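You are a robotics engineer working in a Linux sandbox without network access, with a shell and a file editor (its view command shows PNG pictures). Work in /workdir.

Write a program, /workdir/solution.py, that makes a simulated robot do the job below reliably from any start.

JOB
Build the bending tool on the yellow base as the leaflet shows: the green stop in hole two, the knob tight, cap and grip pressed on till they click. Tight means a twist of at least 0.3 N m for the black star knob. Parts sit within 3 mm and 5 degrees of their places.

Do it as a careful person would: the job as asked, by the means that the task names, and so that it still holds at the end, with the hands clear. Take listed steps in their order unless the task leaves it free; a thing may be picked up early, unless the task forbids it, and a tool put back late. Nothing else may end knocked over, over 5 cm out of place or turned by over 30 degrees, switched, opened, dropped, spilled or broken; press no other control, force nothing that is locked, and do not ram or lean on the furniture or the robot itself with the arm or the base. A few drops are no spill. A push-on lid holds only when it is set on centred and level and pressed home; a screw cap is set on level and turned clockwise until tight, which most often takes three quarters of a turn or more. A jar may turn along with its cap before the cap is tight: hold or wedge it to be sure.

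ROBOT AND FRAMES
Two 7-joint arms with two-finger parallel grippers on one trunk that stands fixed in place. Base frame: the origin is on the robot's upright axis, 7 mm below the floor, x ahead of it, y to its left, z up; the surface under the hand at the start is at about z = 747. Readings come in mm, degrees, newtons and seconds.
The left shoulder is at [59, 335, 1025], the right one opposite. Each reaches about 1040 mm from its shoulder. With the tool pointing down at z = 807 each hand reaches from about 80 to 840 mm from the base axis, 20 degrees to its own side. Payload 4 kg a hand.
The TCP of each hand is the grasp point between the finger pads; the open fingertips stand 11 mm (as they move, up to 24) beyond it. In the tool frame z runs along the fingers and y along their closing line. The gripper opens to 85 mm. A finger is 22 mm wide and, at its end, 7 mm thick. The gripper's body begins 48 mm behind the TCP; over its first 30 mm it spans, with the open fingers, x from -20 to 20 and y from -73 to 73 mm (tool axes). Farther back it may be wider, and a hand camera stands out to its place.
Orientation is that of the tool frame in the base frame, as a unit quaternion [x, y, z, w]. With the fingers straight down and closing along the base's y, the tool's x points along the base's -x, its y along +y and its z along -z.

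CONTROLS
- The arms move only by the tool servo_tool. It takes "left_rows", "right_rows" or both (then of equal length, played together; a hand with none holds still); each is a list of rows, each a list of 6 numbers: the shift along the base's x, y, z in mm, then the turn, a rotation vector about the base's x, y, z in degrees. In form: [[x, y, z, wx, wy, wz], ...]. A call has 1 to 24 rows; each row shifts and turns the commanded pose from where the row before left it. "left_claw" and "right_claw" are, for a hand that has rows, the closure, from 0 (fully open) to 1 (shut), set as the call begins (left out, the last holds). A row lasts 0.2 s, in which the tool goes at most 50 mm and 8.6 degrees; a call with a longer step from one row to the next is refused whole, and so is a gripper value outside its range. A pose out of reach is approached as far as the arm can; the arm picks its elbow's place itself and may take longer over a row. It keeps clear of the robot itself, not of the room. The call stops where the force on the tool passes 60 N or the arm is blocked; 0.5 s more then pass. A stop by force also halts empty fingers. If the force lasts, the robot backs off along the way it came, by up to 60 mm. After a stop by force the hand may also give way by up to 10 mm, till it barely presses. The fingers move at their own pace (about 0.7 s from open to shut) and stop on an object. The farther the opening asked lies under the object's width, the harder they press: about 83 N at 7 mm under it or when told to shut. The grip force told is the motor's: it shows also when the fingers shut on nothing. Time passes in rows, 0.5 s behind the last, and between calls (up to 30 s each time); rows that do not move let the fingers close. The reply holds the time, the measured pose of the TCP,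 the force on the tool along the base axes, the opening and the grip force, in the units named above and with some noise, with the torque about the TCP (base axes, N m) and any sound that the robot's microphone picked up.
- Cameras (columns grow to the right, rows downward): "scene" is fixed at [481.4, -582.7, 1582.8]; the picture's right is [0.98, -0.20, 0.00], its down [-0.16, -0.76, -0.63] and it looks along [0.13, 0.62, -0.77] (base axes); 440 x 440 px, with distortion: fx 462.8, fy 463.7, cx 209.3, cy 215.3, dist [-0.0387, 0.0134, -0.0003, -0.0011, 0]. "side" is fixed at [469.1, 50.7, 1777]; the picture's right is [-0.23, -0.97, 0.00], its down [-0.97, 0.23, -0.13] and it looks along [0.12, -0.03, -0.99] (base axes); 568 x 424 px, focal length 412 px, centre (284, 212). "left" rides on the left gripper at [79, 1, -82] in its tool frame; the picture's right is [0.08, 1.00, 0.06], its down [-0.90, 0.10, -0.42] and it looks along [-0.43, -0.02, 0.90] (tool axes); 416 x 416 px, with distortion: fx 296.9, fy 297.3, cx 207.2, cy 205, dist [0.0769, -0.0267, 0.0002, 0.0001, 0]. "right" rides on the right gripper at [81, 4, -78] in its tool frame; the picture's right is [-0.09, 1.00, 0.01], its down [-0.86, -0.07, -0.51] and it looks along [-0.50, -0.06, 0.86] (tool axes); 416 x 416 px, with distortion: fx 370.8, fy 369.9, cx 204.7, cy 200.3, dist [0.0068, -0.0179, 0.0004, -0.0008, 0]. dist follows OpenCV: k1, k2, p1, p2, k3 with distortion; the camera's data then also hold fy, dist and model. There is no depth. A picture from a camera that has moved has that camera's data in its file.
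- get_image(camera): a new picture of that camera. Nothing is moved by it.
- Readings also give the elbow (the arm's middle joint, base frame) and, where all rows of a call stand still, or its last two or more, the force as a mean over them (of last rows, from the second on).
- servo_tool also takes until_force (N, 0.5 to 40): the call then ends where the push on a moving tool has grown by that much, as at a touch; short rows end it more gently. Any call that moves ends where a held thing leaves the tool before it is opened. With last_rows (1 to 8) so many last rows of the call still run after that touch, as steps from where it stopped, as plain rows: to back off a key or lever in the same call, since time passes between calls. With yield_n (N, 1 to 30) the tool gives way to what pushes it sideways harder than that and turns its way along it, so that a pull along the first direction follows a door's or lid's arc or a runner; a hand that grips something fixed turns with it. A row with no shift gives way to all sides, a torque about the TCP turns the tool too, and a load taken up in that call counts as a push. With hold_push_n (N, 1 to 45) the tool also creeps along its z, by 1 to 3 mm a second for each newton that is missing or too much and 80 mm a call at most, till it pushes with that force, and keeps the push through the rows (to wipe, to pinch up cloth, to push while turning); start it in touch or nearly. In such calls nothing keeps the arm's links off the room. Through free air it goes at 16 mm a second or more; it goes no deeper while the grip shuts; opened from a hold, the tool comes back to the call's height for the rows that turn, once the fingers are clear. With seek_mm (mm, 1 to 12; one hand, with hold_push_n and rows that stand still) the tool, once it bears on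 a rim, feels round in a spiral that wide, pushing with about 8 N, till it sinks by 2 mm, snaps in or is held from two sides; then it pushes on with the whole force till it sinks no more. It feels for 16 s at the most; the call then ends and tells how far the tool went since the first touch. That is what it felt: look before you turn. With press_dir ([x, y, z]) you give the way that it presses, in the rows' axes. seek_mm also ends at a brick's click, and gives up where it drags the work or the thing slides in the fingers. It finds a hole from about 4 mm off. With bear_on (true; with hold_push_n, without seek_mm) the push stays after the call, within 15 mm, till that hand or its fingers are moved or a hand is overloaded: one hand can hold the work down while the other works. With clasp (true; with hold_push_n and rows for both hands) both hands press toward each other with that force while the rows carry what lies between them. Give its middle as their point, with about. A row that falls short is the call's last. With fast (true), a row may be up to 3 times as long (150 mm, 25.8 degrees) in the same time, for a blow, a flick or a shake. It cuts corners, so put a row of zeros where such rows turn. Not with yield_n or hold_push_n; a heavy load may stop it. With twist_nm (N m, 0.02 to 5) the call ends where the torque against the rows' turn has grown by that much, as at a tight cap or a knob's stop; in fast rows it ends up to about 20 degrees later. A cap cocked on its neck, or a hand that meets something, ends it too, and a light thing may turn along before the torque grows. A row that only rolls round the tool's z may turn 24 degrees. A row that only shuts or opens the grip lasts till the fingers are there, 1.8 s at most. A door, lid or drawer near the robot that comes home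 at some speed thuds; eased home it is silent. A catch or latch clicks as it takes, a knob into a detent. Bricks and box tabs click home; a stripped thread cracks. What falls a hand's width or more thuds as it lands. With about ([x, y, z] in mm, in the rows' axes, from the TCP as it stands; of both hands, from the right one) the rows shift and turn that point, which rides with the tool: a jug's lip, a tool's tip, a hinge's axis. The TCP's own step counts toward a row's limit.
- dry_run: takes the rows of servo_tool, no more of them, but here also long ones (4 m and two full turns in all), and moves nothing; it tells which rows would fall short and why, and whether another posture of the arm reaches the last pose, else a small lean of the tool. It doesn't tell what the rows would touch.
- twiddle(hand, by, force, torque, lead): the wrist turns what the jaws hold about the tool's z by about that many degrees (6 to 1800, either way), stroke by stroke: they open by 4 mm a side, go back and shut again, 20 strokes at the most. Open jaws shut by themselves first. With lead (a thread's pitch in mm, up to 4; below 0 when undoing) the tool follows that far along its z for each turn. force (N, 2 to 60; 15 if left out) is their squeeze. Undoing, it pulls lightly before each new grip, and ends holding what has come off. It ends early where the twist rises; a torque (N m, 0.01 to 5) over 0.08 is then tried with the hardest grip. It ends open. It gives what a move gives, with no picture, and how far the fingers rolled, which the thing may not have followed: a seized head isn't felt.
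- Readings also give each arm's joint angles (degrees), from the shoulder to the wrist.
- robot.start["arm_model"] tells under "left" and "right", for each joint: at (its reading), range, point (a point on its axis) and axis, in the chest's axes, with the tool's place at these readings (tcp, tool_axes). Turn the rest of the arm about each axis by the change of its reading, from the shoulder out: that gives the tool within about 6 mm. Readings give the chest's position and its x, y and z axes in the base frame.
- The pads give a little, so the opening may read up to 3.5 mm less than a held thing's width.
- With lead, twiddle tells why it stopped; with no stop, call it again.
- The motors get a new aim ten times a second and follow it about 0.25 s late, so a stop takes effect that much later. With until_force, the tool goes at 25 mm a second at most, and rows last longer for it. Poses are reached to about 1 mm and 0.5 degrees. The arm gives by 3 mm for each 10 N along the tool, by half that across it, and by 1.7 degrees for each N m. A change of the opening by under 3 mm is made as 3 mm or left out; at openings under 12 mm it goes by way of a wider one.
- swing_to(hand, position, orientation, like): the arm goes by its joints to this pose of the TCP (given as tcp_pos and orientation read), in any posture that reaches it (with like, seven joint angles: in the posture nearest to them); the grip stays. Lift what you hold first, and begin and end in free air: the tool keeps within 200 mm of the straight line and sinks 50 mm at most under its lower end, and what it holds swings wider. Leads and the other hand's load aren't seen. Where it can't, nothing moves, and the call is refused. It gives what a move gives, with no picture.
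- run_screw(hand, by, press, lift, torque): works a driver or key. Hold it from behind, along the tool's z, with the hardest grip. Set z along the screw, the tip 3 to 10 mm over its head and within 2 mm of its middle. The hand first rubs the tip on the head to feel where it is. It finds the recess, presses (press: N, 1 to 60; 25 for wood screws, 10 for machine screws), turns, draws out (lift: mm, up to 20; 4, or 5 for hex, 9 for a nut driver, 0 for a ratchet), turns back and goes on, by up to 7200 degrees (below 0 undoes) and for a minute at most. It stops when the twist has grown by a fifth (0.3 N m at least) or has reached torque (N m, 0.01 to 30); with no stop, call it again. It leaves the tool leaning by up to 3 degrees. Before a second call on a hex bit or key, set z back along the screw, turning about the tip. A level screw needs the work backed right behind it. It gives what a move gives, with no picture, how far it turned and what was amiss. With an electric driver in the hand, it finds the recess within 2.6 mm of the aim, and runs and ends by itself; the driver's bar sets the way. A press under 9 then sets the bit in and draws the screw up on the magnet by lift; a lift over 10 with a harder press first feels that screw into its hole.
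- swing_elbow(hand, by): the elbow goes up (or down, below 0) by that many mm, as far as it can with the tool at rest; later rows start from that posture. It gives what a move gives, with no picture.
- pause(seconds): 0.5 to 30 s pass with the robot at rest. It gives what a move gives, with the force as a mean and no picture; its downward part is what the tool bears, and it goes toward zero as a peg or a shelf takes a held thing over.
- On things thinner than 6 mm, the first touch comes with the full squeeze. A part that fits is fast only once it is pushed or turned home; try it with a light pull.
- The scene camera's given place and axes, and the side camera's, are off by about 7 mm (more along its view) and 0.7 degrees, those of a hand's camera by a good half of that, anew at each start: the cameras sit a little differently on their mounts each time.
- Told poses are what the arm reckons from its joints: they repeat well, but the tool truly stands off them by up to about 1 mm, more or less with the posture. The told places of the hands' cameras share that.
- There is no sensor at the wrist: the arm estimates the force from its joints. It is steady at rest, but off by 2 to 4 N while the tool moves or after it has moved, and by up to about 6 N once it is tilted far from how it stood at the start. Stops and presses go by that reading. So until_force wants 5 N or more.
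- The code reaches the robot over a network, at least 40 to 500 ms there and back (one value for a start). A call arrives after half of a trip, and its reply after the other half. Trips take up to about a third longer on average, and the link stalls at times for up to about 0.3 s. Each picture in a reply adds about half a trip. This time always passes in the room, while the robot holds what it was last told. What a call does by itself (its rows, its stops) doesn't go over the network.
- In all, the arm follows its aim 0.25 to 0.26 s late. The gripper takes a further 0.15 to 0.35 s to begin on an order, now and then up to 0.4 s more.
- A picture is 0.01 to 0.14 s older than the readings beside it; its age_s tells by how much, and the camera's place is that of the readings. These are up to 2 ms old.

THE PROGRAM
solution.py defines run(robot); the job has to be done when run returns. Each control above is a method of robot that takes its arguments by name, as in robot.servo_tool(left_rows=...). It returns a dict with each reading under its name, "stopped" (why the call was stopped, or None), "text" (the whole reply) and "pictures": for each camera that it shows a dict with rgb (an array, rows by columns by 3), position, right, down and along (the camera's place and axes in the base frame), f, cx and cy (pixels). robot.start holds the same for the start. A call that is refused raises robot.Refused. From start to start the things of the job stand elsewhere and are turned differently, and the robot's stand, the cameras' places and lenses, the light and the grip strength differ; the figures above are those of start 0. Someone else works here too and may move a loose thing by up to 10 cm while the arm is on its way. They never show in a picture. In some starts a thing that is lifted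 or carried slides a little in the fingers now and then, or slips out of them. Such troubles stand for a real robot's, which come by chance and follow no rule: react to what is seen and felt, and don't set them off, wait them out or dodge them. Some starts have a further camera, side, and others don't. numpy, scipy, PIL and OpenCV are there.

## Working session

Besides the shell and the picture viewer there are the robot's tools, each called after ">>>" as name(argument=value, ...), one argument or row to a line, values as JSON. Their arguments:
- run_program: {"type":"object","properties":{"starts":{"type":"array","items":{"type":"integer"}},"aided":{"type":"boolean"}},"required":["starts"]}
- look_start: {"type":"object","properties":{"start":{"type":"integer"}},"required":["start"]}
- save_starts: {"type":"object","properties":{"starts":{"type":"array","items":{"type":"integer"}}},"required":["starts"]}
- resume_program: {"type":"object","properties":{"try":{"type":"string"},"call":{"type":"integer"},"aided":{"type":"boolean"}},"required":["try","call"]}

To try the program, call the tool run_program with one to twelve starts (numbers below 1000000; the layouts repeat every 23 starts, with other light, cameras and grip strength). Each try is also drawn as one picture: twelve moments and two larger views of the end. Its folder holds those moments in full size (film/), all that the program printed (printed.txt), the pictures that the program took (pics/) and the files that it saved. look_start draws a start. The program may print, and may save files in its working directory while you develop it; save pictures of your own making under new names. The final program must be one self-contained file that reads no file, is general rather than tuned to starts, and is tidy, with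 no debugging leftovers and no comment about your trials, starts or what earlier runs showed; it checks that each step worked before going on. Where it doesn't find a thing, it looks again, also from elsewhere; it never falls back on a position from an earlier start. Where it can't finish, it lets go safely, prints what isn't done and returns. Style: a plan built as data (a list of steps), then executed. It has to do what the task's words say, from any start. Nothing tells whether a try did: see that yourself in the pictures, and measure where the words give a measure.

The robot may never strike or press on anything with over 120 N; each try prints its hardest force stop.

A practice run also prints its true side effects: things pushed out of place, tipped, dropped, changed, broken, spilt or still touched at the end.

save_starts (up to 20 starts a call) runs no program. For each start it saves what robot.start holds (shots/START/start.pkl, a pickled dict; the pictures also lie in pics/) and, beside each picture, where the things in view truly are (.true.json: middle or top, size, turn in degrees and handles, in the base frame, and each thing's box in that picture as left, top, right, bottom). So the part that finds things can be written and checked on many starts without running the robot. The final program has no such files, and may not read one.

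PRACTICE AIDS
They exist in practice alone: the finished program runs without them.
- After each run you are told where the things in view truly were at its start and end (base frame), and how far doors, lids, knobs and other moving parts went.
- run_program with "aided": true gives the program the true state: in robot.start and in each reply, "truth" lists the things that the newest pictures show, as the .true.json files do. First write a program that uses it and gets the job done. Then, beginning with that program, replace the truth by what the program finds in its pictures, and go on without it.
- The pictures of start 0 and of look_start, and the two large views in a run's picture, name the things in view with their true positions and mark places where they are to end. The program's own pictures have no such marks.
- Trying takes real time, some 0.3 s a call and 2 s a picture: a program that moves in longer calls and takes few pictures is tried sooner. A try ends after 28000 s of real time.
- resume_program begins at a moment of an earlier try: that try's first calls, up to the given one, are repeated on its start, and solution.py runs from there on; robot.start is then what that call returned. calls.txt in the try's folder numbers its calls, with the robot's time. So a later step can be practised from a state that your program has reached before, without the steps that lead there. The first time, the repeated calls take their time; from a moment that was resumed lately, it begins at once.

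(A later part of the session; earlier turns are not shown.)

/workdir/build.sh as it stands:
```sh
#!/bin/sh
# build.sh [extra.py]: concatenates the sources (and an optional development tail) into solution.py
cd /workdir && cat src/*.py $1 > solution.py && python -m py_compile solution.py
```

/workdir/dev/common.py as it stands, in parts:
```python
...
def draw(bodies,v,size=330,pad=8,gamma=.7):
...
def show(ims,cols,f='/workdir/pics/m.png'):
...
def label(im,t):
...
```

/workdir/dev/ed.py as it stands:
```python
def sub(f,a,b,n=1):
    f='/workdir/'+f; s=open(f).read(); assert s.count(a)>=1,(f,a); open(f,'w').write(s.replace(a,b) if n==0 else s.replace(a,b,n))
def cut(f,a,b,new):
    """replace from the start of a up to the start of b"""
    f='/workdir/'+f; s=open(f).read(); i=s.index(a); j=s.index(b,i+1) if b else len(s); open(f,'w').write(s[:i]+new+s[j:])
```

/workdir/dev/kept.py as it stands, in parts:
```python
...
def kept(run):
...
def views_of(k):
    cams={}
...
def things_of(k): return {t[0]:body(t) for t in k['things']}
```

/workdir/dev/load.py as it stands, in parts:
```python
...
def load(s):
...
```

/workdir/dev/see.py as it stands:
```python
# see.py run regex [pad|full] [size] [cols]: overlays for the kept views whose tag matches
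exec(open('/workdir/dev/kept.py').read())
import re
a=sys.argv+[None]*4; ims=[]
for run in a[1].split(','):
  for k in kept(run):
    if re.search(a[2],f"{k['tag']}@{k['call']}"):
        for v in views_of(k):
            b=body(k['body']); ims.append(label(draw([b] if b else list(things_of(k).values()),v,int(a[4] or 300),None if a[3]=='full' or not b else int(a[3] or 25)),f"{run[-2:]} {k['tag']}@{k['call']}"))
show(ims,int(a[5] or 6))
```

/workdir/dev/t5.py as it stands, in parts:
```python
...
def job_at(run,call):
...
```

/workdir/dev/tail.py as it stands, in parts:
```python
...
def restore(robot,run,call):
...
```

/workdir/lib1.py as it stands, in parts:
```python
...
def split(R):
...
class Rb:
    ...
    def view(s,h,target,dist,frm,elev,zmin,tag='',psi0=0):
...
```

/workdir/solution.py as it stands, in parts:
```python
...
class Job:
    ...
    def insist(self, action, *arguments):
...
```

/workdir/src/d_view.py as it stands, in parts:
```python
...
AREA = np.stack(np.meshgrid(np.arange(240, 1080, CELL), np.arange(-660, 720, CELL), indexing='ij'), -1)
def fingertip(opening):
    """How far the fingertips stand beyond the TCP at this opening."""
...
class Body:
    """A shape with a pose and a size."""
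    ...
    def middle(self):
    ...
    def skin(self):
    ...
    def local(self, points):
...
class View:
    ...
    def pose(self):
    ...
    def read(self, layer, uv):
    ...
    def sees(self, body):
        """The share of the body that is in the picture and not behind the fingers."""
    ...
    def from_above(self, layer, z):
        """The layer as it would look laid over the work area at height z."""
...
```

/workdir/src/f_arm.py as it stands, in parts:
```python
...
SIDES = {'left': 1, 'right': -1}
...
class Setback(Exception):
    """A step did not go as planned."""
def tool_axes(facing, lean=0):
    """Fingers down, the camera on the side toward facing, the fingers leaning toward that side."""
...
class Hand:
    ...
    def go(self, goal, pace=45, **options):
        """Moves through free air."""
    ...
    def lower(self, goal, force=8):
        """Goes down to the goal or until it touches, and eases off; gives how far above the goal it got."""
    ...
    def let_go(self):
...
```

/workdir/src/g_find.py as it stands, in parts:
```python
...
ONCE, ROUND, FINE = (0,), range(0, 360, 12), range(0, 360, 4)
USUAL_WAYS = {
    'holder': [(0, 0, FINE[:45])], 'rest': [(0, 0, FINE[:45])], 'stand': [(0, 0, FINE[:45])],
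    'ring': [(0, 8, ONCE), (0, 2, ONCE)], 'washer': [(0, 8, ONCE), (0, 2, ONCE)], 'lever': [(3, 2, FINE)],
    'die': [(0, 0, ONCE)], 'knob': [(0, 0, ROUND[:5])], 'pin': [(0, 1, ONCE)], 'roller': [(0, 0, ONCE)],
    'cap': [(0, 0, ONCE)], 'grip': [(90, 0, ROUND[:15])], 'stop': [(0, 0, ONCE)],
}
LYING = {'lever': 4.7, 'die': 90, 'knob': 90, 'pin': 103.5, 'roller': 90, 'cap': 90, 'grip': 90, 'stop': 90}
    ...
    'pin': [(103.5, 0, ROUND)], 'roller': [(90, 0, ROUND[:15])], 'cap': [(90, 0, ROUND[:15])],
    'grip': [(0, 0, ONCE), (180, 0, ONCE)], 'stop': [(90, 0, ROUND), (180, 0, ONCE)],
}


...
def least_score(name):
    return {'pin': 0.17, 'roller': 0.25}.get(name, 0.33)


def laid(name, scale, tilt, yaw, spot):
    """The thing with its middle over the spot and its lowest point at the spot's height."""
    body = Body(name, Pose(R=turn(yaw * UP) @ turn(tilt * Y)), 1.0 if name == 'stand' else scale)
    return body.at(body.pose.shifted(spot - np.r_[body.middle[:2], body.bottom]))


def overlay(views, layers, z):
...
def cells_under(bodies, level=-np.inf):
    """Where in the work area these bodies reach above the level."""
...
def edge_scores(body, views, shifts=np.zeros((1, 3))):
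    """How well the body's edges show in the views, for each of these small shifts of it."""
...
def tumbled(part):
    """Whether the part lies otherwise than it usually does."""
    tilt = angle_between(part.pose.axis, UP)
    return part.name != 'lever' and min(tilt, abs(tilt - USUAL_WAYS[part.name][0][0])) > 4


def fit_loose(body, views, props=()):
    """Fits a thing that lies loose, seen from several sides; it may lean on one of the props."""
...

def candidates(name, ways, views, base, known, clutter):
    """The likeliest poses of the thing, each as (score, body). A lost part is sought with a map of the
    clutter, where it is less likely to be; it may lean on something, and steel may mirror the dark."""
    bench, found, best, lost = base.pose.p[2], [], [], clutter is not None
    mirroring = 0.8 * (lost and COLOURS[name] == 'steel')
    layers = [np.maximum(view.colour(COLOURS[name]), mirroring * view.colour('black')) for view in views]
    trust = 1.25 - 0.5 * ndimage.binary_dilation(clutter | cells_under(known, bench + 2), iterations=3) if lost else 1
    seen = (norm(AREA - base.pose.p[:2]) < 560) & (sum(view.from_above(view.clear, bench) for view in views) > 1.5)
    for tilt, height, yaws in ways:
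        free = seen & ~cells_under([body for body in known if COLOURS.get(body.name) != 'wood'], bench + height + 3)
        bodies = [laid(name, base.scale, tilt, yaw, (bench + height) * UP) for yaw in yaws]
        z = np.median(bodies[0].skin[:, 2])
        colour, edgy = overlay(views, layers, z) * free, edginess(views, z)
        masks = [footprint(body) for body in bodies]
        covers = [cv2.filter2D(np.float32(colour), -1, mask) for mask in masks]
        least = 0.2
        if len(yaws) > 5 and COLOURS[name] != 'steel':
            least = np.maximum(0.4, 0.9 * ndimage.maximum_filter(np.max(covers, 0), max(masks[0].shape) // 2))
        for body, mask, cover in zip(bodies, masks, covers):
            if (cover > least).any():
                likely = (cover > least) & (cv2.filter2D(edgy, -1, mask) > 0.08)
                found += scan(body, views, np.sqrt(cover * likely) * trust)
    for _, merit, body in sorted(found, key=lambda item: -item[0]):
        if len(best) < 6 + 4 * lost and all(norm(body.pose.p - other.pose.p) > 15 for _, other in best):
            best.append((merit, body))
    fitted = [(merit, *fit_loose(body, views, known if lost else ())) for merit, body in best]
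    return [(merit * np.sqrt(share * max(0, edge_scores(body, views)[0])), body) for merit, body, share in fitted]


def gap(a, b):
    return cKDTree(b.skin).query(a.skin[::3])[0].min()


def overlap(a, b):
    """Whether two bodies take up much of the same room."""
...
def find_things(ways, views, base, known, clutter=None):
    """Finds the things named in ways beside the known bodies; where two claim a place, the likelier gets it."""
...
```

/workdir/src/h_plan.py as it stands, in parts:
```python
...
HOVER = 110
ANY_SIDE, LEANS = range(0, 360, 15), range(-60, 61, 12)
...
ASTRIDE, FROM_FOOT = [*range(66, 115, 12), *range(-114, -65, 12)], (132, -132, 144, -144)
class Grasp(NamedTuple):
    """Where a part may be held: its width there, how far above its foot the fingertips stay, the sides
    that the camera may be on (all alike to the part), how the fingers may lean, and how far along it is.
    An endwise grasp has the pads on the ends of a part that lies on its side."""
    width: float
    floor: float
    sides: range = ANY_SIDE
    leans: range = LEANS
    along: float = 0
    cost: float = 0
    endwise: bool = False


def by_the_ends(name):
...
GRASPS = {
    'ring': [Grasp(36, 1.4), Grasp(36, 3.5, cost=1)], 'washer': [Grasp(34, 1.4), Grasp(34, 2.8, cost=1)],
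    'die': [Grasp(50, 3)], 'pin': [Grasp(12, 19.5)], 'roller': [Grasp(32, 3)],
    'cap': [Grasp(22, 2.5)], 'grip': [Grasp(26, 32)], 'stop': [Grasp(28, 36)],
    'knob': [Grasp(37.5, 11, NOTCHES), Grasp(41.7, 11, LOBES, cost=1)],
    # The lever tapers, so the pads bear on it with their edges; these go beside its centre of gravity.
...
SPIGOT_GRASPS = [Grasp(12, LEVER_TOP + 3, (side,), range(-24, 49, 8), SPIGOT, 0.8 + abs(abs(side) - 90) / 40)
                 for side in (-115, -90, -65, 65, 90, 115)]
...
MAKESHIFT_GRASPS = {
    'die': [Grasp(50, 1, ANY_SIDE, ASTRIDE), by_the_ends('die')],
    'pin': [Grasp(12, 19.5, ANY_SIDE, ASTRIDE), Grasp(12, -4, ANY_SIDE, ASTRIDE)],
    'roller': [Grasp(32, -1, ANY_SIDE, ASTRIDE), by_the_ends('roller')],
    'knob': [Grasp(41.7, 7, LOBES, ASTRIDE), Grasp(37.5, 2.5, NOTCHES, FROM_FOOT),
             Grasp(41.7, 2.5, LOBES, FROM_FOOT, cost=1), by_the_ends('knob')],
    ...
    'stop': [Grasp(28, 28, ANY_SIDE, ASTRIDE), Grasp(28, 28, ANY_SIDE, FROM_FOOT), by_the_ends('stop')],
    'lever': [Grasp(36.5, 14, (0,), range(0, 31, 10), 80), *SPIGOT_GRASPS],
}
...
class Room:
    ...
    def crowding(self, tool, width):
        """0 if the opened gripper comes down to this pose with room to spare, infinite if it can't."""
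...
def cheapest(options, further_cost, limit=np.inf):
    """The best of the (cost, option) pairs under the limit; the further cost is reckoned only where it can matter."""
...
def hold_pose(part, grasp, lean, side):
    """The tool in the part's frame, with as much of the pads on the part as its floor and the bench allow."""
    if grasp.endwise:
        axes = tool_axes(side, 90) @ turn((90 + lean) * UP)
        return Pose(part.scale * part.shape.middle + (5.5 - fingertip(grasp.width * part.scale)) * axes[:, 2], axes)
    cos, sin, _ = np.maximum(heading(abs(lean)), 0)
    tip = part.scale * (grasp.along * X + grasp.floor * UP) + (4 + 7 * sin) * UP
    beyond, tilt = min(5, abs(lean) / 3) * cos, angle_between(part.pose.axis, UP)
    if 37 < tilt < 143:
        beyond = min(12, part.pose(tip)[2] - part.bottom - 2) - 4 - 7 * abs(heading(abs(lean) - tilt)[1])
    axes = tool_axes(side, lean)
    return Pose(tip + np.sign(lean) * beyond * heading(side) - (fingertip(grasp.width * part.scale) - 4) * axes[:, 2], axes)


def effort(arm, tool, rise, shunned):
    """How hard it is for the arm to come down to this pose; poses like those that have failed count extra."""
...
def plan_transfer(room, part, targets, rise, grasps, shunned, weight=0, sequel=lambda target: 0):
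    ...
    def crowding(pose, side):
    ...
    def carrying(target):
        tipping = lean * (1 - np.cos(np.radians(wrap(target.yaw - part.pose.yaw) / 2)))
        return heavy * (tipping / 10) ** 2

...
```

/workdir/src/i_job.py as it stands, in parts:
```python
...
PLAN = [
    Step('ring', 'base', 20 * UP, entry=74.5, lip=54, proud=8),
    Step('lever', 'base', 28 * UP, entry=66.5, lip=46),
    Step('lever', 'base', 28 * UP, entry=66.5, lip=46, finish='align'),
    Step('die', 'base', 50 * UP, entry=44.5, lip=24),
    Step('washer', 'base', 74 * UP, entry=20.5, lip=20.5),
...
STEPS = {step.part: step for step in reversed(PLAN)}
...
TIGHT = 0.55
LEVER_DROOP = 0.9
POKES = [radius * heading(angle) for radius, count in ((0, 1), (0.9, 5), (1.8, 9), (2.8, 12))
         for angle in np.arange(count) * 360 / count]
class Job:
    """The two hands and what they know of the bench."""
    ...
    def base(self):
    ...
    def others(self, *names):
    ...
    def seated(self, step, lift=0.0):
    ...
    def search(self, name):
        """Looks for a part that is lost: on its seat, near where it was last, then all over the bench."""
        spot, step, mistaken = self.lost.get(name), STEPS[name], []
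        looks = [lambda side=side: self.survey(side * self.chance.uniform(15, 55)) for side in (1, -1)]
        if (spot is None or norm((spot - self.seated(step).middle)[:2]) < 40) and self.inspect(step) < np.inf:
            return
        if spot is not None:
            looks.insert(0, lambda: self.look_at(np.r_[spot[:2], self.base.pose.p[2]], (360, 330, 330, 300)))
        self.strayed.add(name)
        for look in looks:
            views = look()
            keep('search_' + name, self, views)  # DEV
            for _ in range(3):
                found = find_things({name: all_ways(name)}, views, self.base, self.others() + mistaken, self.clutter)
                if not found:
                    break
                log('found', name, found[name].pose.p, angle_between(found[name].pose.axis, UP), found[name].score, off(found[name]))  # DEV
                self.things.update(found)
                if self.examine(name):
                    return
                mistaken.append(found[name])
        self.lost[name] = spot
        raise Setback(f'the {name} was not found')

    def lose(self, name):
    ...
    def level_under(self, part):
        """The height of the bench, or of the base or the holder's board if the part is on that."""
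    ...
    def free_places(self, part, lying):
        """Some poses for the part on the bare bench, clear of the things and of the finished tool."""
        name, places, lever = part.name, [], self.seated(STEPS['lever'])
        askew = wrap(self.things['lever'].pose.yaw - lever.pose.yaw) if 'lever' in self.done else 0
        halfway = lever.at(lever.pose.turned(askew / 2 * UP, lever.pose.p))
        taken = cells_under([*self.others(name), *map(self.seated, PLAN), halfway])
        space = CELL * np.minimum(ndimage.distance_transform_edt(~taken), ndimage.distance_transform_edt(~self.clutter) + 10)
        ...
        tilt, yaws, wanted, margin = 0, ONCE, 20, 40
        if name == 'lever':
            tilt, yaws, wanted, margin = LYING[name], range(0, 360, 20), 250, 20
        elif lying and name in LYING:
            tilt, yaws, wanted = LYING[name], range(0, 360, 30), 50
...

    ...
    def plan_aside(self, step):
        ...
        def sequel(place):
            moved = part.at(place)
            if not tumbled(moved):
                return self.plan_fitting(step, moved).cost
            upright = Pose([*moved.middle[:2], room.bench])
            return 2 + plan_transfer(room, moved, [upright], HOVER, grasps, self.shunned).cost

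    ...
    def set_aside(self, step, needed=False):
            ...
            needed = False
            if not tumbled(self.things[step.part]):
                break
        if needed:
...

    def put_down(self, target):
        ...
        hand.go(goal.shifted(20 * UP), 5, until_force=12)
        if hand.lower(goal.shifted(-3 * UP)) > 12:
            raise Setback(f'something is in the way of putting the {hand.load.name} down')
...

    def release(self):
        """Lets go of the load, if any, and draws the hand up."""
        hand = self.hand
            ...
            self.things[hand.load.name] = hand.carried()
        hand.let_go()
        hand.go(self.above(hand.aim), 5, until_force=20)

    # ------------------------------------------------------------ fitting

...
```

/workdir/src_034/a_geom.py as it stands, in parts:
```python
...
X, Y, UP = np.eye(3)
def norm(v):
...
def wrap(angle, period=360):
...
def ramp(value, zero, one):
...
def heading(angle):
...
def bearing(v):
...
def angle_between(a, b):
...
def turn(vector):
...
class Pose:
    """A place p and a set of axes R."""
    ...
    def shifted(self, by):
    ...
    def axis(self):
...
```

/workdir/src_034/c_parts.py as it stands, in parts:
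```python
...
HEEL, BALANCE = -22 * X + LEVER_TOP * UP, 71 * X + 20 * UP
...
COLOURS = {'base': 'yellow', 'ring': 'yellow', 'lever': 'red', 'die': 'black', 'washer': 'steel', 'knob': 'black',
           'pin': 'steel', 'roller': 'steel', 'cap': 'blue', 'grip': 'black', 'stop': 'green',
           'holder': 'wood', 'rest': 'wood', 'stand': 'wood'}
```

```bash
cd /workdir && ./lg 036_start42 211 262 "parked"; ./lg 036_start42 905 1050 "parked|poke [2-9] |poke 1[0-4]" | head -40; echo; ./lg 036_start29 0 9999 "parked|hover|track" | grep -A28 "step 9" | tail -26
```

```text
211 locate knob [618.13 -276.41 736.56] [-0.45 -0.23 0.19] 0.00 0.79 [0.66] err [0.1 0.6 -0.2] tilt 0
218 locate grip [722.1 -287.21 750.53] [-0.63 0.19 0.88] 90.00 0.81 [0.69] err [-0.3 1.2 0.5] tilt 90
218 aside grip inf right cost 2.75 pick yaw 25 slant 0 [633. 30. 18. 60. 12.] place [436. 10. 750.] yaw 30 slant 0 [478. 46. 25. 38. -35.]
219 UNWIND left [-75.7 44.1 -90.2 81.6 44.2 96. -38.6]
227 track 45 [-0.41 -0.78 0.] -3.29 0.68 err [-0.6 0.4 0.3] tilt 90
230 track 15 [0.26 0.15 0.] -6.35 0.64 err [-0.4 0.5 0.3] tilt 90
235 shut 1.37 23.20 26.58 18.7 [0.51 -0.89 0.] 0.46 err [0. -1.2 0.3] tilt 90
239 hold -0.01 [0.01 -0. 0.01] 0.46 23.20 -3.40 err [0.1 1.4 -0.1] tilt 90
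244 SETBACK something is in the way of putting the grip down 
250 SETBACK something is in the way of putting the grip down 
254 == step 1 lever
261 locate die [701.21 -174.87 738.37] [0.48 -0.05 1.26] 0.00 0.72 [0.79] err [0.2 1.1 1.6] tilt 0
914 found grip [424.62 57.34 750.51] 90.00 0.89 err [0.1 1. 0.5] tilt 90
928 locate grip [424.29 57.15 750.87] [-0.33 -0.19 0.36] 90.00 0.75 [0.72] err [-0.2 0.8 0.9] tilt 90
928 fit grip left cost 2.22 pick yaw -118 slant 42 [563. 30. 47. 78. -24.] place [638. -209. 787.] yaw -95 slant 47 [673. 23. 37. 52. -89.]
935 track 45 [-0.51 -1.43 0.] 106.90 0.66 err [-0.7 -0.6 0.3] tilt 90
938 track 15 [0.03 -0.24 0.] 47.90 0.66 err [-0.7 -0.9 0.3] tilt 90
942 shut -0.03 22.80 26.58 21.3 [-0.3 0.98 -0.] 0.61 err [-1.1 0.1 0.3] tilt 90
946 hold 0.75 [-0.23 -0.21 0.02] 0.69 22.80 -0.80 err [-1.6 -0.2 -1.1] tilt 87
951 hold 0.74 [-0.23 -0.21 0.02] 0.69 22.80 -1.30 err [-2.5 -0. -1.3] tilt 2
951 sight [0. 0. 0.] 0.00 0.00
951 lever 0 0.29 [-0. -0.01 0.01] 0.82 False err [0.6 1.3 0.4] tilt 1
952 hover [-0.27 -0.36 -1.08] [-0.02 -0.05 -0.06]
954 hold 0.74 [-0.23 -0.21 0.02] 0.67 22.80 -0.60 err [-3.1 0.1 -1.6] tilt 2
954 sight [0. 0. 0.] 0.00 0.00
954 lever 0 0.25 [-0. -0.01 0.01] 0.85 False err [0.5 1.4 0.4] tilt 1
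955 hover [-0.09 -0.16 0.02] [-0.02 -0.05 -0.06]
957 hold 0.23 [-0.23 -0.21 0.02] 0.64 26.00 -0.50 err [-2.7 0.3 -1.9] tilt 2
957 sight [0. 0. 0.] 0.00 0.00
957 lever 0 0.17 [-0. -0.01 0.01] 0.84 False err [0.4 1.4 0.4] tilt 1
958 hover [0.03 -0.05 0.72] [-0.02 0.02 0.09]
959 poke 0 12.72 [-0. -0.71 38.28] [-1.1 0. 1.1]
962 poke 1 12.72 [1.1 0.29 38.28] [-1. -0.1 1.3]
1004 poke 15 12.42 [2.9 -0.61 37.98] [-2.1 1.9 1.3]
1007 poke 16 10.72 [2.9 2.29 36.28] [-3. 1.7 1.3]
1010 poke 17 8.72 [1.7 2.89 34.28] [-2.5 2.4 -0.1]
1014 poke 18 -1.88 [0.7 3.09 23.68] [0.6 3.7 -0.1]
1017 press 12 [641.2 -195.2 862.6] [-2.6 6.4 11.3] []
1018 press 22 [641.5 -195.5 862.] [-5.2 8.8 21.] []
1019 press 30 [641.8 -195.5 860.4] [-7.1 10.8 28.2] []
1020 !! heard snap
1020 press 36 [641.8 -196.3 839.7] [-6.9 10.5 31.8] ['snap']
1033 lever 0 1.10 [-0.15 0.01 0.02] 0.80 True err [-0.4 1.3 0.4] tilt 1
1033 inspect grip [-0.06 0.41 -0.22] 0.32 0.90 0.73 err [0.1 1.4 0.3] tilt 1
1033 == step 10 stop
1040 locate stop [551.37 -107.89 735.79] [-0.48 0.15 -1.32] 0.00 0.77 [0.76] err [-0.6 1.1 -1.4] tilt 0
1040 fit stop left cost 0.21 pick yaw -2 slant 12 [619. 35. 30. 54. 61.] place [648. 25. 743.] yaw -80 slant 12 [634. 33. 6. 55. -53.]
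1045 track 45 [0.6 0.01 -0.] 0.00 0.64 err [-0. 1.1 -0.1] tilt 0
1048 track 15 [0.21 -0.22 -0.] 0.00 0.59 err [0.2 0.9 -0.1] tilt 0

926 locate grip [540.35 -131.21 752.56] [-3.2 2.25 0.38] 89.82 0.72 [0.58] err [-0.6 -0.6 0.7] tilt 90
926 fit grip left cost 2.38 pick yaw -145 slant 30 [661. 23. 48. 72. -63.] place [642. -124. 787.] yaw 19 slant 60 [645. 21. 83. 74. 121.]
936 !! stopped stopped in row 1 (left hand): the held thing left the tool [499.0, -160.5, 767.4] [-2.5, 1.2, 0.6] [-0.36, -0.14, -0.05] [56.4, 67.0, -13.5, 54.2, 45.4, 70
938 shut 0.40 19.50 24.59 17.4 [0.22 -3. 0.] 0.35 err [-2.8 -3.4 0.7] tilt 90
942 hold -0.33 [-0.1 0.07 -0.04] 0.29 19.50 -1.40 err [3.1 -1.1 -2.4] tilt 90
947 hold -0.20 [-0.1 0.07 -0.04] 0.34 19.50 -2.60 err [2.4 -0.6 -2.2] tilt 1
947 sight [-0.52 -0.74 -1.3] 0.72 0.38
947 lever 0 0.26 [0.03 -0.02 0.01] 0.65 True err [-1.1 -0.2 -0.] tilt 1
950 hold -1.17 [-0.1 0.07 -0.04] 0.41 24.20 -1.90 err [2. -0.5 -2.9] tilt 0
950 sight [-0.73 -0.88 -1.14] 0.73 0.36
950 lever 0 0.34 [0.03 0.02 0.01] 0.71 True err [-1.2 -0.3 0.1] tilt 1
953 hold -1.20 [-0.1 0.07 -0.04] 0.42 24.20 -0.70 err [2.7 -0.8 -2.4] tilt 0
953 SLID err [-0.4 -0.8 -0.6] tilt 0
953 sight [-0.76 -0.9 -1.01] 0.71 0.36
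953 lever 0 0.34 [0.03 0.02 0.01] 0.72 True err [-1.2 -0.3 0.2] tilt 1
955 poke 0 11.38 [0.12 0.4 33.99] [-2.3 2. -1.3]
958 poke 1 10.78 [0.42 1.1 33.39] [-2.8 3.4 -2.2]
961 poke 2 -3.02 [0.32 2. 19.59] [-1.7 3.7 -2.]
964 press 12 [629.5 -130. 836.5] [-6. 7.2 11.3] []
965 press 22 [629.9 -130.3 836.2] [-7.7 8.3 21.2] []
966 !! heard snap
966 press 30 [630.4 -130.4 835.1] [-10.4 9.5 31.2] ['snap']
979 lever 0 0.59 [0.01 -0.08 -0.14] 0.67 True err [-1.1 0.5 1.1] tilt 1
979 inspect grip [0.57 -0.64 -0.52] -0.84 0.90 0.70 err [0.1 -1. 0.9] tilt 1
979 == step 10 stop
986 locate stop [589.16 -99.41 740.03] [-0.76 -1.61 -0.33] 0.00 0.65 [0.77] err [-0.8 -0.4 0.2] tilt 0
```

```bash
cd /workdir && export OMP_NUM_THREADS=1; sed -n 239,254p runs/036_start42/calls.txt | tr '\n' ';'; python dev/see.py 036_start42 'search_grip' full 330 4
```

```text
239 501.5 s get_image;240 503.0 s servo_tool;241 508.1 s servo_tool;242 509.1 s servo_tool;243 513.8 s servo_tool;244 516.4 s servo_tool;245 517.7 s pause;246 520.4 s servo_tool;247 522.2 s servo_tool;248 523.9 s servo_tool;249 528.5 s servo_tool;250 530.8 s servo_tool;251 532.4 s servo_tool;252 533.8 s servo_tool;253 536.7 s servo_tool;254 541.1 s servo_tool;
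```

View /workdir/pics/m.png

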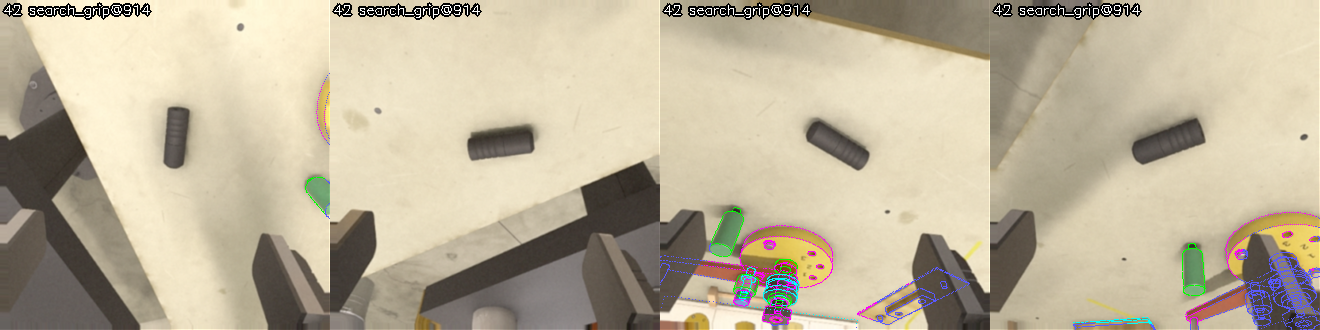

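```bash
cd /workdir && export OMP_NUM_THREADS=1 && python - <<'EOF'
exec(open('dev/ed.py').read())
sub('src/i_job.py',"if hand.lower(goal.shifted(-3 * UP)) > 12:","if hand.lower(goal.shifted(-3 * UP)) > 18:")
sub('src/h_plan.py',"Grasp(12, -4, ANY_SIDE, ASTRIDE)],","Grasp(12, -12, ANY_SIDE, ASTRIDE, cost=0.5), by_the_ends('pin')],")
sub('src/h_plan.py',"axes = tool_axes(side, 90) @ turn((90 + lean) * UP)","axes = tool_axes(side, LYING[part.name]) @ turn((90 + lean) * UP)")
sub('src/h_plan.py',"(5.5 - fingertip(grasp.width * part.scale))","(4.5 - fingertip(grasp.width * part.scale))")
sub('src/g_find.py',"""    fitted = [(merit, *fit_loose(body, views, known if lost else ())) for merit, body in best]
    return [(merit * np.sqrt(share * max(0, edge_scores(body, views)[0])), body) for merit, body, share in fitted]
""","""    for merit, guess in best:
        body, share = fit_loose(guess, views, known if lost else ())
        resting = lost or ramp(min(abs(body.bottom - bench - height) for _, height, _ in ways), 9, 2)
        yield merit * resting * np.sqrt(share * max(0, edge_scores(body, views)[0])), body
""")
sub('src/i_job.py',"""        self.lost[name] = spot
        raise Setback(f'the {name} was not found')
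""","""        loose = {other: USUAL_WAYS[other] for other in STEPS if other not in self.done}
        self.things.update(find_things(loose, views, self.base, self.others(*loose)))
        self.lost[name] = spot
        raise Setback(f'the {name} was not found')
""")
sub('src/i_job.py','''near where it was last, then all over the bench."""''','''near where it was last, then all over the bench.
        If that fails, all loose parts are told apart anew, as it may have been taken for another."""''')
EOF
./build.sh dev/tail.py; cat > dev/t11.py <<'EOF'
# stock-taking margins
exec(open('/workdir/dev/kept.py').read())
import os
for d in sorted(sum((glob.glob('/workdir/runs/'+a) for a in sys.argv[1:]),[])):
    run=os.path.basename(d); k=[k for k in kept(run) if k['tag']=='stock']
    if not k: continue
    k=k[0]; V=views_of(k); T=things_of(k); out=[]; z=T['base'].pose.p[2]
    C={n:sorted(candidates(n,USUAL_WAYS[n],V,T['base'],[T['base'],T['leaflet']],None),key=lambda c:-c[0]) for n in USUAL_WAYS}
    at=lambda b,m: norm((b.middle-k['truth'][m]['centre'])[:2])<8
    for n in USUAL_WAYS:
        if n not in STEPS:
            s,b=C[n][0] if C[n] else (0,T['base'])
            if s<0.42: out.append(f'{n} {s:.2f} z{b.bottom-z:.0f}')
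            continue
        good,b=max([c for c in C[n] if at(c[1],n)],key=lambda c:c[0],default=(0,T['base'])); bad=max([s for s,b in C[n] if not at(b,n)],default=0)
        rival=max([(s,m) for m in C if m!=n and m in STEPS for s,b in C[m] if at(b,n)],default=(0,''))
        if good<least_score(n)+0.08 or bad>good-0.1 or rival[0]>good-0.1: out.append(f'{n} {good:.2f} z{b.bottom-z:.0f} bad {bad:.2f} rival {rival[1]} {rival[0]:.2f}')
    print(run,' | '.join(out),flush=True)
EOF
(timeout 570 python dev/t11.py '036*' '034*' > /tmp/a.txt & timeout 570 python dev/t11.py '035*' '033*' > /tmp/b.txt; wait); cat /tmp/a.txt /tmp/b.txt
```

```text
034_start1 
034_start10 rest 0.26 z0 | pin 0.37 z0 bad 0.29 rival  0.00
034_start12 pin 0.24 z1 bad 0.27 rival  0.00
034_start17 
034_start22 rest 0.29 z1 | pin 0.18 z-1 bad 0.17 rival  0.00
034_start7 rest 0.20 z2
036_start17 
036_start22 rest 0.28 z1 | pin 0.20 z-1 bad 0.16 rival  0.00
036_start23 roller 0.46 z-0 bad 0.39 rival pin 0.20
036_start28 
036_start29 
036_start30 rest 0.20 z1
036_start33 rest 0.24 z-0 | pin 0.31 z1 bad 0.26 rival  0.00
036_start37 rest 0.30 z1 | pin 0.28 z-0 bad 0.21 rival  0.00
036_start38 rest 0.40 z-1 | pin 0.32 z-0 bad 0.30 rival  0.00
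036_start39 
036_start41 rest 0.33 z-0
036_start42 rest 0.18 z1
033_start15 rest 0.39 z-0
033_start16 
033_start17 
033_start18 rest 0.31 z-0
033_start19 rest 0.22 z2
033_start20 rest 0.27 z2 | pin 0.37 z0 bad 0.27 rival roller 0.14
033_start21 rest 0.42 z-1
033_start22 rest 0.28 z1 | pin 0.18 z-1 bad 0.17 rival  0.00
033_start7 rest 0.20 z0
035_start22 rest 0.28 z1 | pin 0.20 z-1 bad 0.17 rival  0.00
035_start23 roller 0.46 z-0 bad 0.37 rival pin 0.20
035_start25 
035_start26 
035_start27 rest 0.38 z-0
035_start28 
035_start29 
035_start31 rest 0.29 z-0 | pin 0.28 z1 bad 0.28 rival washer 0.12
035_start32 
035_start34 rest 0.31 z1 | roller 0.40 z-0 bad 0.31 rival pin 0.15
035_start35 rest 0.37 z-1
035_start36 
```

```bash
cd /workdir && export OMP_NUM_THREADS=1 && cat > dev/t12.py <<'EOF'
exec(open('/workdir/dev/kept.py').read())
import os,inspect
src=open('/workdir/src/g_find.py').read(); src=src[src.index('def candidates('):src.index('def gap(a')]
exec(src.replace("0.8 * (lost and COLOURS[name] == 'steel')","MIR"))
for d in sorted(sum((glob.glob('/workdir/runs/'+a) for a in sys.argv[1:]),[])):
    run=os.path.basename(d); k=[k for k in kept(run) if k['tag']=='stock']
    if not k: continue
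    k=k[0]; V=views_of(k); T=things_of(k); out=[]; n='pin'
    at=lambda b,m: norm((b.middle-k['truth'][m]['centre'])[:2])<8
    for MIR in (0,0.8):
        C=[c for c in candidates(n,USUAL_WAYS[n],V,T['base'],[T['base'],T['leaflet']] if not MIR else [o for m,o in T.items() if m!=n],None) if not any(overlap(c[1],o) for m,o in T.items() if m!=n)]
        out.append(f"{max([s for s,b in C if at(b,n)],default=0):.2f}/{max([s for s,b in C if not at(b,n)],default=0):.2f}")
    print(run[-11:].replace('start',''),*out,end=' ; ',flush=True)
EOF
(timeout 570 python dev/t12.py '036*' '034*' > /tmp/a.txt & timeout 570 python dev/t12.py '035*' '033*' > /tmp/b.txt; wait); cat /tmp/a.txt /tmp/b.txt
```

```text
034_1 0.42/0.14 0.43/0.18 ; 034_10 0.37/0.20 0.38/0.21 ; 034_12 0.24/0.09 0.30/0.23 ; 034_17 0.43/0.22 0.46/0.22 ; 034_22 0.18/0.14 0.24/0.24 ; 034_7 0.51/0.16 0.52/0.19 ; 036_17 0.41/0.21 0.44/0.22 ; 036_22 0.20/0.14 0.26/0.21 ; 036_23 0.47/0.18 0.48/0.20 ; 036_28 0.49/0.17 0.50/0.17 ; 036_29 0.33/0.19 0.35/0.22 ; 036_30 0.46/0.16 0.47/0.24 ; 036_33 0.31/0.26 0.34/0.26 ; 036_37 0.28/0.21 0.29/0.29 ; 036_38 0.32/0.30 0.33/0.30 ; 036_39 0.45/0.22 0.46/0.23 ; 036_41 0.49/0.17 0.49/0.16 ; 036_42 0.50/0.18 0.51/0.27 ; 033_15 0.35/0.17 0.37/0.18 ; 033_16 0.47/0.12 0.48/0.19 ; 033_17 0.43/0.21 0.46/0.22 ; 033_18 0.54/0.18 0.54/0.20 ; 033_19 0.35/0.05 0.37/0.13 ; 033_20 0.37/0.27 0.38/0.28 ; 033_21 0.43/0.13 0.45/0.15 ; 033_22 0.18/0.13 0.24/0.18 ; 033_7 0.51/0.17 0.52/0.19 ; 035_22 0.20/0.14 0.27/0.21 ; 035_23 0.49/0.17 0.50/0.25 ; 035_25 0.40/0.22 0.42/0.26 ; 035_26 0.43/0.17 0.43/0.22 ; 035_27 0.36/0.20 0.40/0.27 ; 035_28 0.49/0.16 0.51/0.17 ; 035_29 0.33/0.19 0.36/0.23 ; 035_31 0.28/0.12 0.31/0.22 ; 035_32 0.52/0.23 0.52/0.24 ; 035_34 0.34/0.12 0.36/0.22 ; 035_35 0.39/0.18 0.41/0.18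 ; 035_36 0.32/0.16 0.33/0.16 ; 
```

```bash
cd /workdir && export OMP_NUM_THREADS=1 && cat > dev/t13.py <<'EOF'
exec(open('/workdir/dev/kept.py').read())
ims=[]
for run in sys.argv[1:]:
    k=[k for k in kept(run) if k['tag']=='stock'][0]; V=views_of(k); T=things_of(k); n='pin'
    at=lambda b,m: norm((b.middle-k['truth'][m]['centre'])[:2])<8
    s,b=max([c for c in candidates(n,USUAL_WAYS[n],V,T['base'],[T['base'],T['leaflet']],None) if not at(c[1],n) and not any(overlap(c[1],o) for m,o in T.items() if m!=n)],key=lambda c:c[0])
    W=[v for v in V if v.sees(b)>0.9]; print(run,round(s,2),T['base'].local(b.pose.p).round(),len(W),fit_loose(b,V)[1])
    ims+=[label(draw([b],v,250,40),run[-2:]) for v in W[:2]]
show(ims,5)
EOF
python dev/t13.py 036_start38 036_start33 033_start20 035_start32 036_start17
```

```text
036_start38 0.3 [573.  16.  -0.] 3 0.3154800900296586
036_start33 0.26 [574.  15.  -0.] 2 0.26705755619919014
033_start20 0.27 [560.  16.   0.] 2 0.38540459643222097
035_start32 0.23 [543.  14.   2.] 4 0.3003622902789473
036_start17 0.21 [577.  16.   2.] 4 0.2887793653584463
```

View /workdir/pics/m.png

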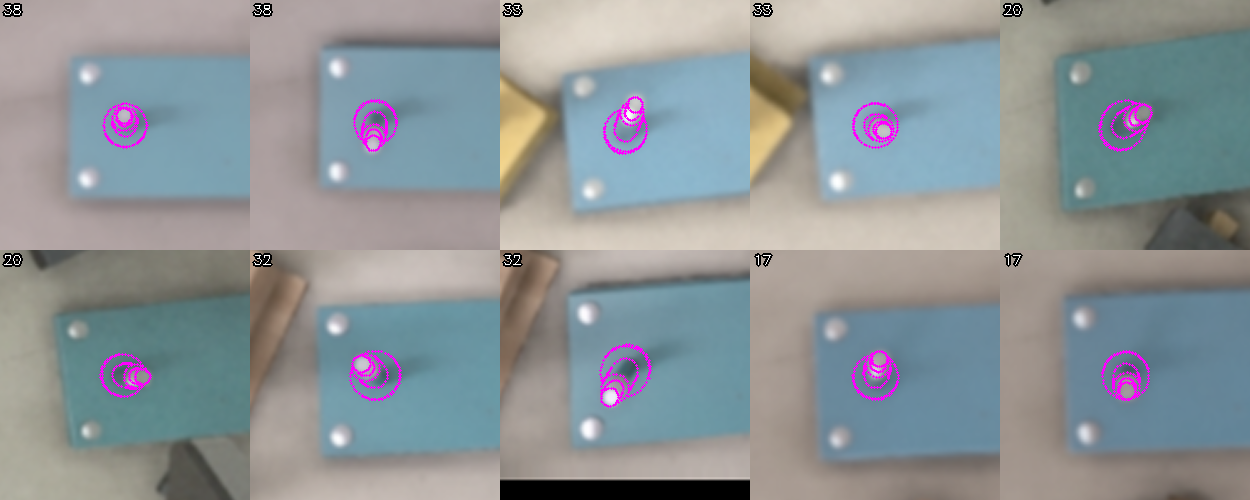

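```bash
cd /workdir && export OMP_NUM_THREADS=1 && python - <<'EOF'
exec(open('dev/ed.py').read())
sub('src/g_find.py','''    """The likeliest poses of the thing, each as (score, body). A lost part is sought with a map of the
    clutter, where it is less likely to be; it may lean on something, and steel may mirror the dark."""''','''    """The likeliest poses of the thing around the base, each as (score, body). A lost part is sought with a map
    of the clutter, where it is less likely to be; it may lean on something, and steel may mirror the dark."""''')
sub('src/g_find.py','''    trust = 1.25 - 0.5 * ndimage.binary_dilation(clutter | cells_under(known, bench + 2), iterations=3) if lost else 1
    seen = (norm(AREA - base.pose.p[:2]) < 560) & (sum(view.from_above(view.clear, bench) for view in views) > 1.5)
''','''    trust = ramp(norm(AREA - base.pose.p[:2]), 700, 390)
    seen = (trust > 0.45) & (sum(view.from_above(view.clear, bench) for view in views) > 1.5)
    if lost:
        trust *= 1.25 - 0.5 * ndimage.binary_dilation(clutter | cells_under(known, bench + 2), iterations=3)
''')
sub('src/g_find.py',"{'pin': 0.17, 'roller': 0.25}","{'pin': 0.16, 'rest': 0.16, 'roller': 0.25}")
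EOF
./build.sh dev/tail.py; (python dev/t5.py 036_start22 640 036_start17 609 2>&1 | cut -c1-190 & timeout 570 python dev/t11.py '036_start3*' '036_start22' 034_start12; wait)
```

```text
034_start12 pin 0.24 z1 bad 0.27 rival  0.00
036_start22 rest 0.28 z1 | pin 0.20 z-1 bad 0.16 rival  0.00
036_start30 rest 0.19 z2 | stand 0.42 z-0
036_start33 rest 0.24 z-0 | pin 0.31 z1 bad 0.24 rival roller 0.09
036_start37 rest 0.30 z1
036_start22 pin
  fit none 1s
036_start17 pin
[0 0s] aside pin inf right cost 6.15 pick yaw 28 slant 1 [675.  24.  17.  66. -31.] place [ 531. -148.  752.] yaw 30 slant 1 [503.  44.  23.  40. -11.]
    w 11 -> tilt 104
[0 0s] aside pin inf left cost 3.22 pick yaw -150 slant 37 [657.  21.  56.  74. -59.] place [ 542. -155.  738.] yaw 30 slant 66 [690.   7.  78.  91. 127.]
    w 11 -> tilt 0
  fit right cost 0.27 pick 144s
036_start38 rest 0.40 z-1
036_start39 
```

```bash
cd /workdir && export OMP_NUM_THREADS=1 && cat > dev/t6.py <<'EOF'
exec(open('/workdir/dev/t5.py').read().split('for run,call')[0])
j,n=job_at(sys.argv[1],int(sys.argv[2])); p=j.things[n]
p=j.things[n]=p.at(p.pose.shifted((j.level_under(p)-p.skin[:,2].min())*UP))
print(n,p.middle,angle_between(p.pose.axis,UP),bearing(p.pose.axis),p.scale)
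room=j.room(n); grasps=GRASPS[n]+MAKESHIFT_GRASPS[n]; res=[]
for g in grasps:
  for lean in g.leans:
    for arm in SIDES:
      for side in g.sides:
        h=p.pose@hold_pose(p,g,lean,side); e=effort(arm,h,HOVER,[])
        if e<np.inf:
            gaps,heights,least=room.gaps(h,g.width*p.scale,5)
            res.append((min((heights+1-least).min(),0)+min((gaps-least).min(),0),f'w{g.width:.0f} f{g.floor} lean {lean} side {side} {arm} e {e:.1f} slant {angle_between(h.axis,-UP):.0f} skew {np.degrees(h.R[2,1]):.0f} gap {(gaps-least).min():.1f} h {heights[:2]}'))
for r in sorted(res,reverse=True)[:8]: print(r[1])
EOF
python dev/t6.py 036_start22 640
```

```text
pin [868.6 147.3 754. ] 103.4999999999662 -17.855039112298407 0.9885659279046998
w12 f-12 lean -114 side 225 right e 4.2 slant 44 skew 39 gap 2.4 h [-3.86 -4.43]
w12 f-12 lean 114 side 45 right e 4.1 slant 44 skew -39 gap -7.4 h [-3.86 -4.43]
w12 f-12 lean 102 side 60 right e 5.3 slant 58 skew -48 gap -8.0 h [-5.66 -8.33]
w12 f19.5 lean 114 side 60 right e 4.4 slant 57 skew -48 gap -9.3 h [ -8.31 -10.99]
w47 f0 lean 180 side 75 right e 2.7 slant 73 skew -10 gap -13.0 h [-7.14 -5.05]
w12 f-12 lean 102 side 75 right e 5.7 slant 73 skew -54 gap -9.0 h [-5.41 -9.88]
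w12 f19.5 lean 102 side 75 right e 7.6 slant 73 skew -54 gap -13.0 h [-11.03 -15.51]
w47 f0 lean 0 side 75 right e 5.2 slant 73 skew 10 gap -13.0 h [-7.14 -5.05]
```

```bash
cd /workdir && export OMP_NUM_THREADS=1 && python - <<'EOF'
exec(open('dev/ed.py').read())
cut('src/h_plan.py',"    'die': [Grasp(50, 1, ANY_SIDE, ASTRIDE)","    'knob': [Grasp(41.7, 7","""    'die': [Grasp(50, 1, ANY_SIDE, ASTRIDE), Grasp(50, 3, ANY_SIDE, FROM_FOOT), by_the_ends('die')],
    'pin': [Grasp(12, 19.5, ANY_SIDE, ASTRIDE), Grasp(12, -12, ANY_SIDE, ASTRIDE, cost=0.5),
            Grasp(12, -7, ANY_SIDE, FROM_FOOT, cost=0.5), by_the_ends('pin')],
    'roller': [Grasp(32, -1, ANY_SIDE, ASTRIDE), Grasp(32, 1, ANY_SIDE, FROM_FOOT), by_the_ends('roller')],
""")
cut('src/h_plan.py',"    cos, sin, _ = np.maximum(","    return Pose(tip + np.sign(lean)","""    axes, (cos, sin, _) = tool_axes(side, lean), np.maximum(heading(abs(lean)), 0)
    tip = part.scale * (grasp.along * X + grasp.floor * UP) + (4 + 7 * sin) * UP
    beyond, tilt = min(5, abs(lean) / 3) * cos, angle_between(part.pose.axis, UP)
    if 37 < tilt < 143:
        headroom = part.pose(tip)[2] - part.bottom - 2 - (grasp.width / 2 + 8) * abs(part.pose.R[2] @ axes[:, 1])
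        beyond = np.clip(headroom, 4.5, 12) - 4 - 7 * abs(heading(abs(lean) - tilt)[1])
""")
EOF
./build.sh dev/tail.py; python dev/t6.py 036_start22 640 | head -4; cat > dev/t14.py <<'EOF'
# random fallen parts: is there a way to pick them up at all?
exec(open('/workdir/dev/load.py').read())
exec(open('/workdir/dev/tail.py').read())
rng=np.random.default_rng(int(sys.argv[1]))
for n,tilt in [(a.split(':')[0],float(a.split(':')[1])) for a in sys.argv[2:]]:
  bad=[];N=0
  while N<25:
    s=rng.integers(23); th,cl=pickle.load(open(f'/workdir/dev/things{s}.pkl','rb'))
    j=Job.__new__(Job); j.things={m:Body(m,Pose(p,R),k) for m,p,R,k in th}; j.done=[]; j.shunned=[]
    if n not in j.things: continue
    for st in itertools.takewhile(lambda o:o.part!=n,PLAN): j.things[st.part]=j.seated(st); j.done.append(st.part)
    a,b=j.things[n].middle,j.seated(STEPS[n]).middle; q=a+(b-a)*rng.uniform(0,0.7)**2+rng.normal(0,30,3); q[2]=j.base.pose.p[2]
    p=laid(n,j.base.scale,tilt,rng.uniform(0,360),q)
    if min(gap(p,o) for o in j.others(n))<2 or norm((q-j.base.pose.p)[:2])<80 or any(overlap(p,o) for o in j.others(n)): continue
    N+=1; room=j.room(n)
    opts=[(e,(h,g.width*p.scale)) for g in GRASPS[n]+MAKESHIFT_GRASPS[n] for lean in g.leans for side in g.sides for h in [p.pose@hold_pose(p,g,lean,side)] if h.axis[2]<-0.3 for e in [min(effort(arm,h,HOVER,[]) for arm in SIDES)]]
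    c,o=cheapest(opts,lambda o:room.crowding(*o))
    if not o: near=min(j.others(n),key=lambda o:gap(p,o)); bad.append(f's{s} {q[:2].round()} {near.name} {gap(p,near):.0f}')
  print(n,tilt,len(bad),'of',N,bad,flush=True)
EOF
(timeout 560 python dev/t14.py 1 pin:103.5 cap:90 cap:180 die:90 & timeout 560 python dev/t14.py 2 roller:90 knob:90 knob:180 stop:90 grip:90; wait)
```

```text
pin [868.6 147.3 754. ] 103.4999999999662 -17.855039112298407 0.9885659279046998
w12 f-7 lean 144 side 30 right e 3.5 slant 47 skew -28 gap 0.7 h [1.95 3.12]
w12 f-7 lean 144 side 30 left e 3.3 slant 47 skew -28 gap 0.7 h [1.95 3.12]
w12 f-7 lean 144 side 15 left e 4.1 slant 42 skew -14 gap 1.3 h [1.85 5.16]
roller 90.0 3 of 25 ['s15 [640.  -9.] lever 9', 's11 [ 674. -166.] lever 12', 's15 [630. -36.] lever 9']
pin 103.5 0 of 25 []
knob 90.0 3 of 25 ['s12 [ 626. -223.] lever 5', 's19 [ 656. -175.] lever 5', 's12 [ 591. -255.] lever 6']
knob 180.0 3 of 25 ['s7 [ 697. -186.] lever 21', 's12 [ 630. -213.] lever 17', 's12 [ 654. -175.] base 7']
cap 90.0 1 of 25 ['s18 [ 608. -156.] base 19']
cap 180.0 0 of 25 []
stop 90.0 1 of 25 ['s4 [646.  67.] lever 13']
die 90.0 0 of 25 []
grip 90.0 0 of 25 []
```

```bash
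cd /workdir && export OMP_NUM_THREADS=1 && python - <<'EOF'
exec(open('dev/ed.py').read())
sub('src/g_find.py',"""    'grip': [(0, 0, ONCE), (180, 0, ONCE)], 'stop': [(90, 0, ROUND), (180, 0, ONCE)],
""","""    'grip': [(0, 0, ONCE), (180, 0, ONCE)], 'stop': [(90, 0, ROUND), (180, 0, ONCE)],
    'lever': [(85, 0, FINE), (-85, 0, FINE)],
""")
sub('src/g_find.py','''    """The thing with its middle over the spot and its lowest point at the spot's height."""
    body = Body(name, Pose(R=turn(yaw * UP) @ turn(tilt * Y)), 1.0 if name == 'stand' else scale)
''','''    """The thing with its middle over the spot and its lowest point at the spot's height.
    A large tilt of the lever is onto its edge."""
    tilted = turn(4 * Y) @ turn(tilt * X) if name == 'lever' and abs(tilt) > 20 else turn(tilt * Y)
    body = Body(name, Pose(R=turn(yaw * UP) @ tilted), 1.0 if name == 'stand' else scale)
''')
sub('src/g_find.py',"return part.name != 'lever' and min(tilt, abs(tilt - USUAL_WAYS[part.name][0][0])) > 4","return min(tilt, abs(tilt - USUAL_WAYS[part.name][0][0])) > (45 if part.name == 'lever' else 4)")
sub('src/h_plan.py','''    An endwise grasp has the pads on the ends of a part that lies on its side."""''','''    An endwise grasp has the pads on the ends of a part that lies on its side, the lower one at the floor."""''')
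sub('src/h_plan.py',"    'lever': [Grasp(36.5, 14, (0,), range(0, 31, 10), 80), *SPIGOT_GRASPS],","    'lever': [Grasp(36.5, 14, (0,), range(0, 31, 10), 80), *SPIGOT_GRASPS,\n              Grasp(8, 14, (-120, -105, -90, -75, -60, 60, 75, 90, 105, 120), (0, 180), BALANCE[0], endwise=True)],")
cut('src/h_plan.py',"        axes = tool_axes(side, LYING[part.name])","    axes, (cos, sin, _)","""        tilt, beyond = (90, -4) if part.name == 'lever' else (LYING[part.name], 4.5)
        axes = tool_axes(side, tilt) @ turn((90 + lean) * UP)
        centre = part.scale * (grasp.along * X + (grasp.floor + grasp.width / 2) * UP)
        return Pose(centre + (beyond - fingertip(grasp.width * part.scale)) * axes[:, 2], axes)
""")
sub('src/h_plan.py',"tipping = lean * (1","tipping = wrap(lean, 180) * (1")
sub('src/i_job.py',"""            tilt, yaws, wanted, margin = LYING[name], range(0, 360, 20), 250, 20
""","""            tilt = np.copysign(LEVER_TOPPLES, part.pose.R[2, 1]) if tumbled(part) else LYING[name]
            yaws, wanted, margin = range(0, 360, 20), 250, 20
""")
sub('src/i_job.py',"LEVER_DROOP = 0.9\n","LEVER_DROOP, LEVER_TOPPLES = 0.9, 38\n")
sub('src/i_job.py',"""            moved = part.at(place)
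            if not tumbled(moved):""","""            moved = part.at(place)
            if part.name == 'lever':
                moved = laid('lever', part.scale, LYING['lever'], place.yaw, np.r_[moved.middle[:2], room.bench])
            if not tumbled(moved):""")
sub('src/i_job.py',"            if not tumbled(self.things[step.part]):\n                break","            if not (tumbled(part) or tumbled(self.things[step.part])):\n                break")
sub('src/i_job.py','''        """Lets go of the load, if any, and draws the hand up."""''','''        """Lets go of the load, if any, and draws the hand up; a finger that is under it comes out first."""''')
sub('src/i_job.py',"""        hand.let_go()
""","""        hand.let_go()
        if abs(hand.aim.R[2, 1]) > 0.5:
            hand.go(hand.aim.shifted(-30 * hand.aim.axis), 5, until_force=20)
""")
EOF
./build.sh dev/tail.py; timeout 500 python dev/t_search.py 'lever@[34]..$' 035_start34 035_start28; ./lg 035_start34 300 420 | grep -E "step|INJ|SETB"; ls dev/x_*; cat dev/x_res*.py 2>/dev/null | head -20
```

```text
start34 lever 366 4 true tilt 90 r 116 z 17 | 0.71 d1 t90 | 0.29 d51 t95 | 0.24 d24 t101 | 7s
start34 lever 423 18 true tilt 90 r 116 z 17 | 0.62 d1 t91 | 0.59 d1 t91 | 0.39 d33 t91 | 9s
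start34 lever 480 18 true tilt 90 r 116 z 17 | 0.61 d0 t90 | 0.57 d0 t90 | 0.39 d32 t90 | 9s
347 INJECT drop lever [567.4 -37.8 862.8]
347 SETBACK injected 
351 == step 1 lever
dev/x_block.py
dev/x_drop.py
```

```bash
cd /workdir && cat > dev/mkres.sh <<'EOF'
#!/bin/sh
# mkres.sh RUN CALL NSTEPS [extra.py]: builds a solution.py that resumes at the step mark of that call
cat > /workdir/dev/x_res.py <<E2


def _run(robot):
    job=restore(robot,'$1',$2)
    for step in PLAN[len(job.done):][:$3]:
        if not job.insist(job.carry_out,step): break
    print(job.done)
E2
/workdir/build.sh "dev/tail.py dev/x_res.py $4"
EOF
chmod +x dev/mkres.sh; dev/mkres.sh 035_start34 351 2
```

```text
(no output)
```

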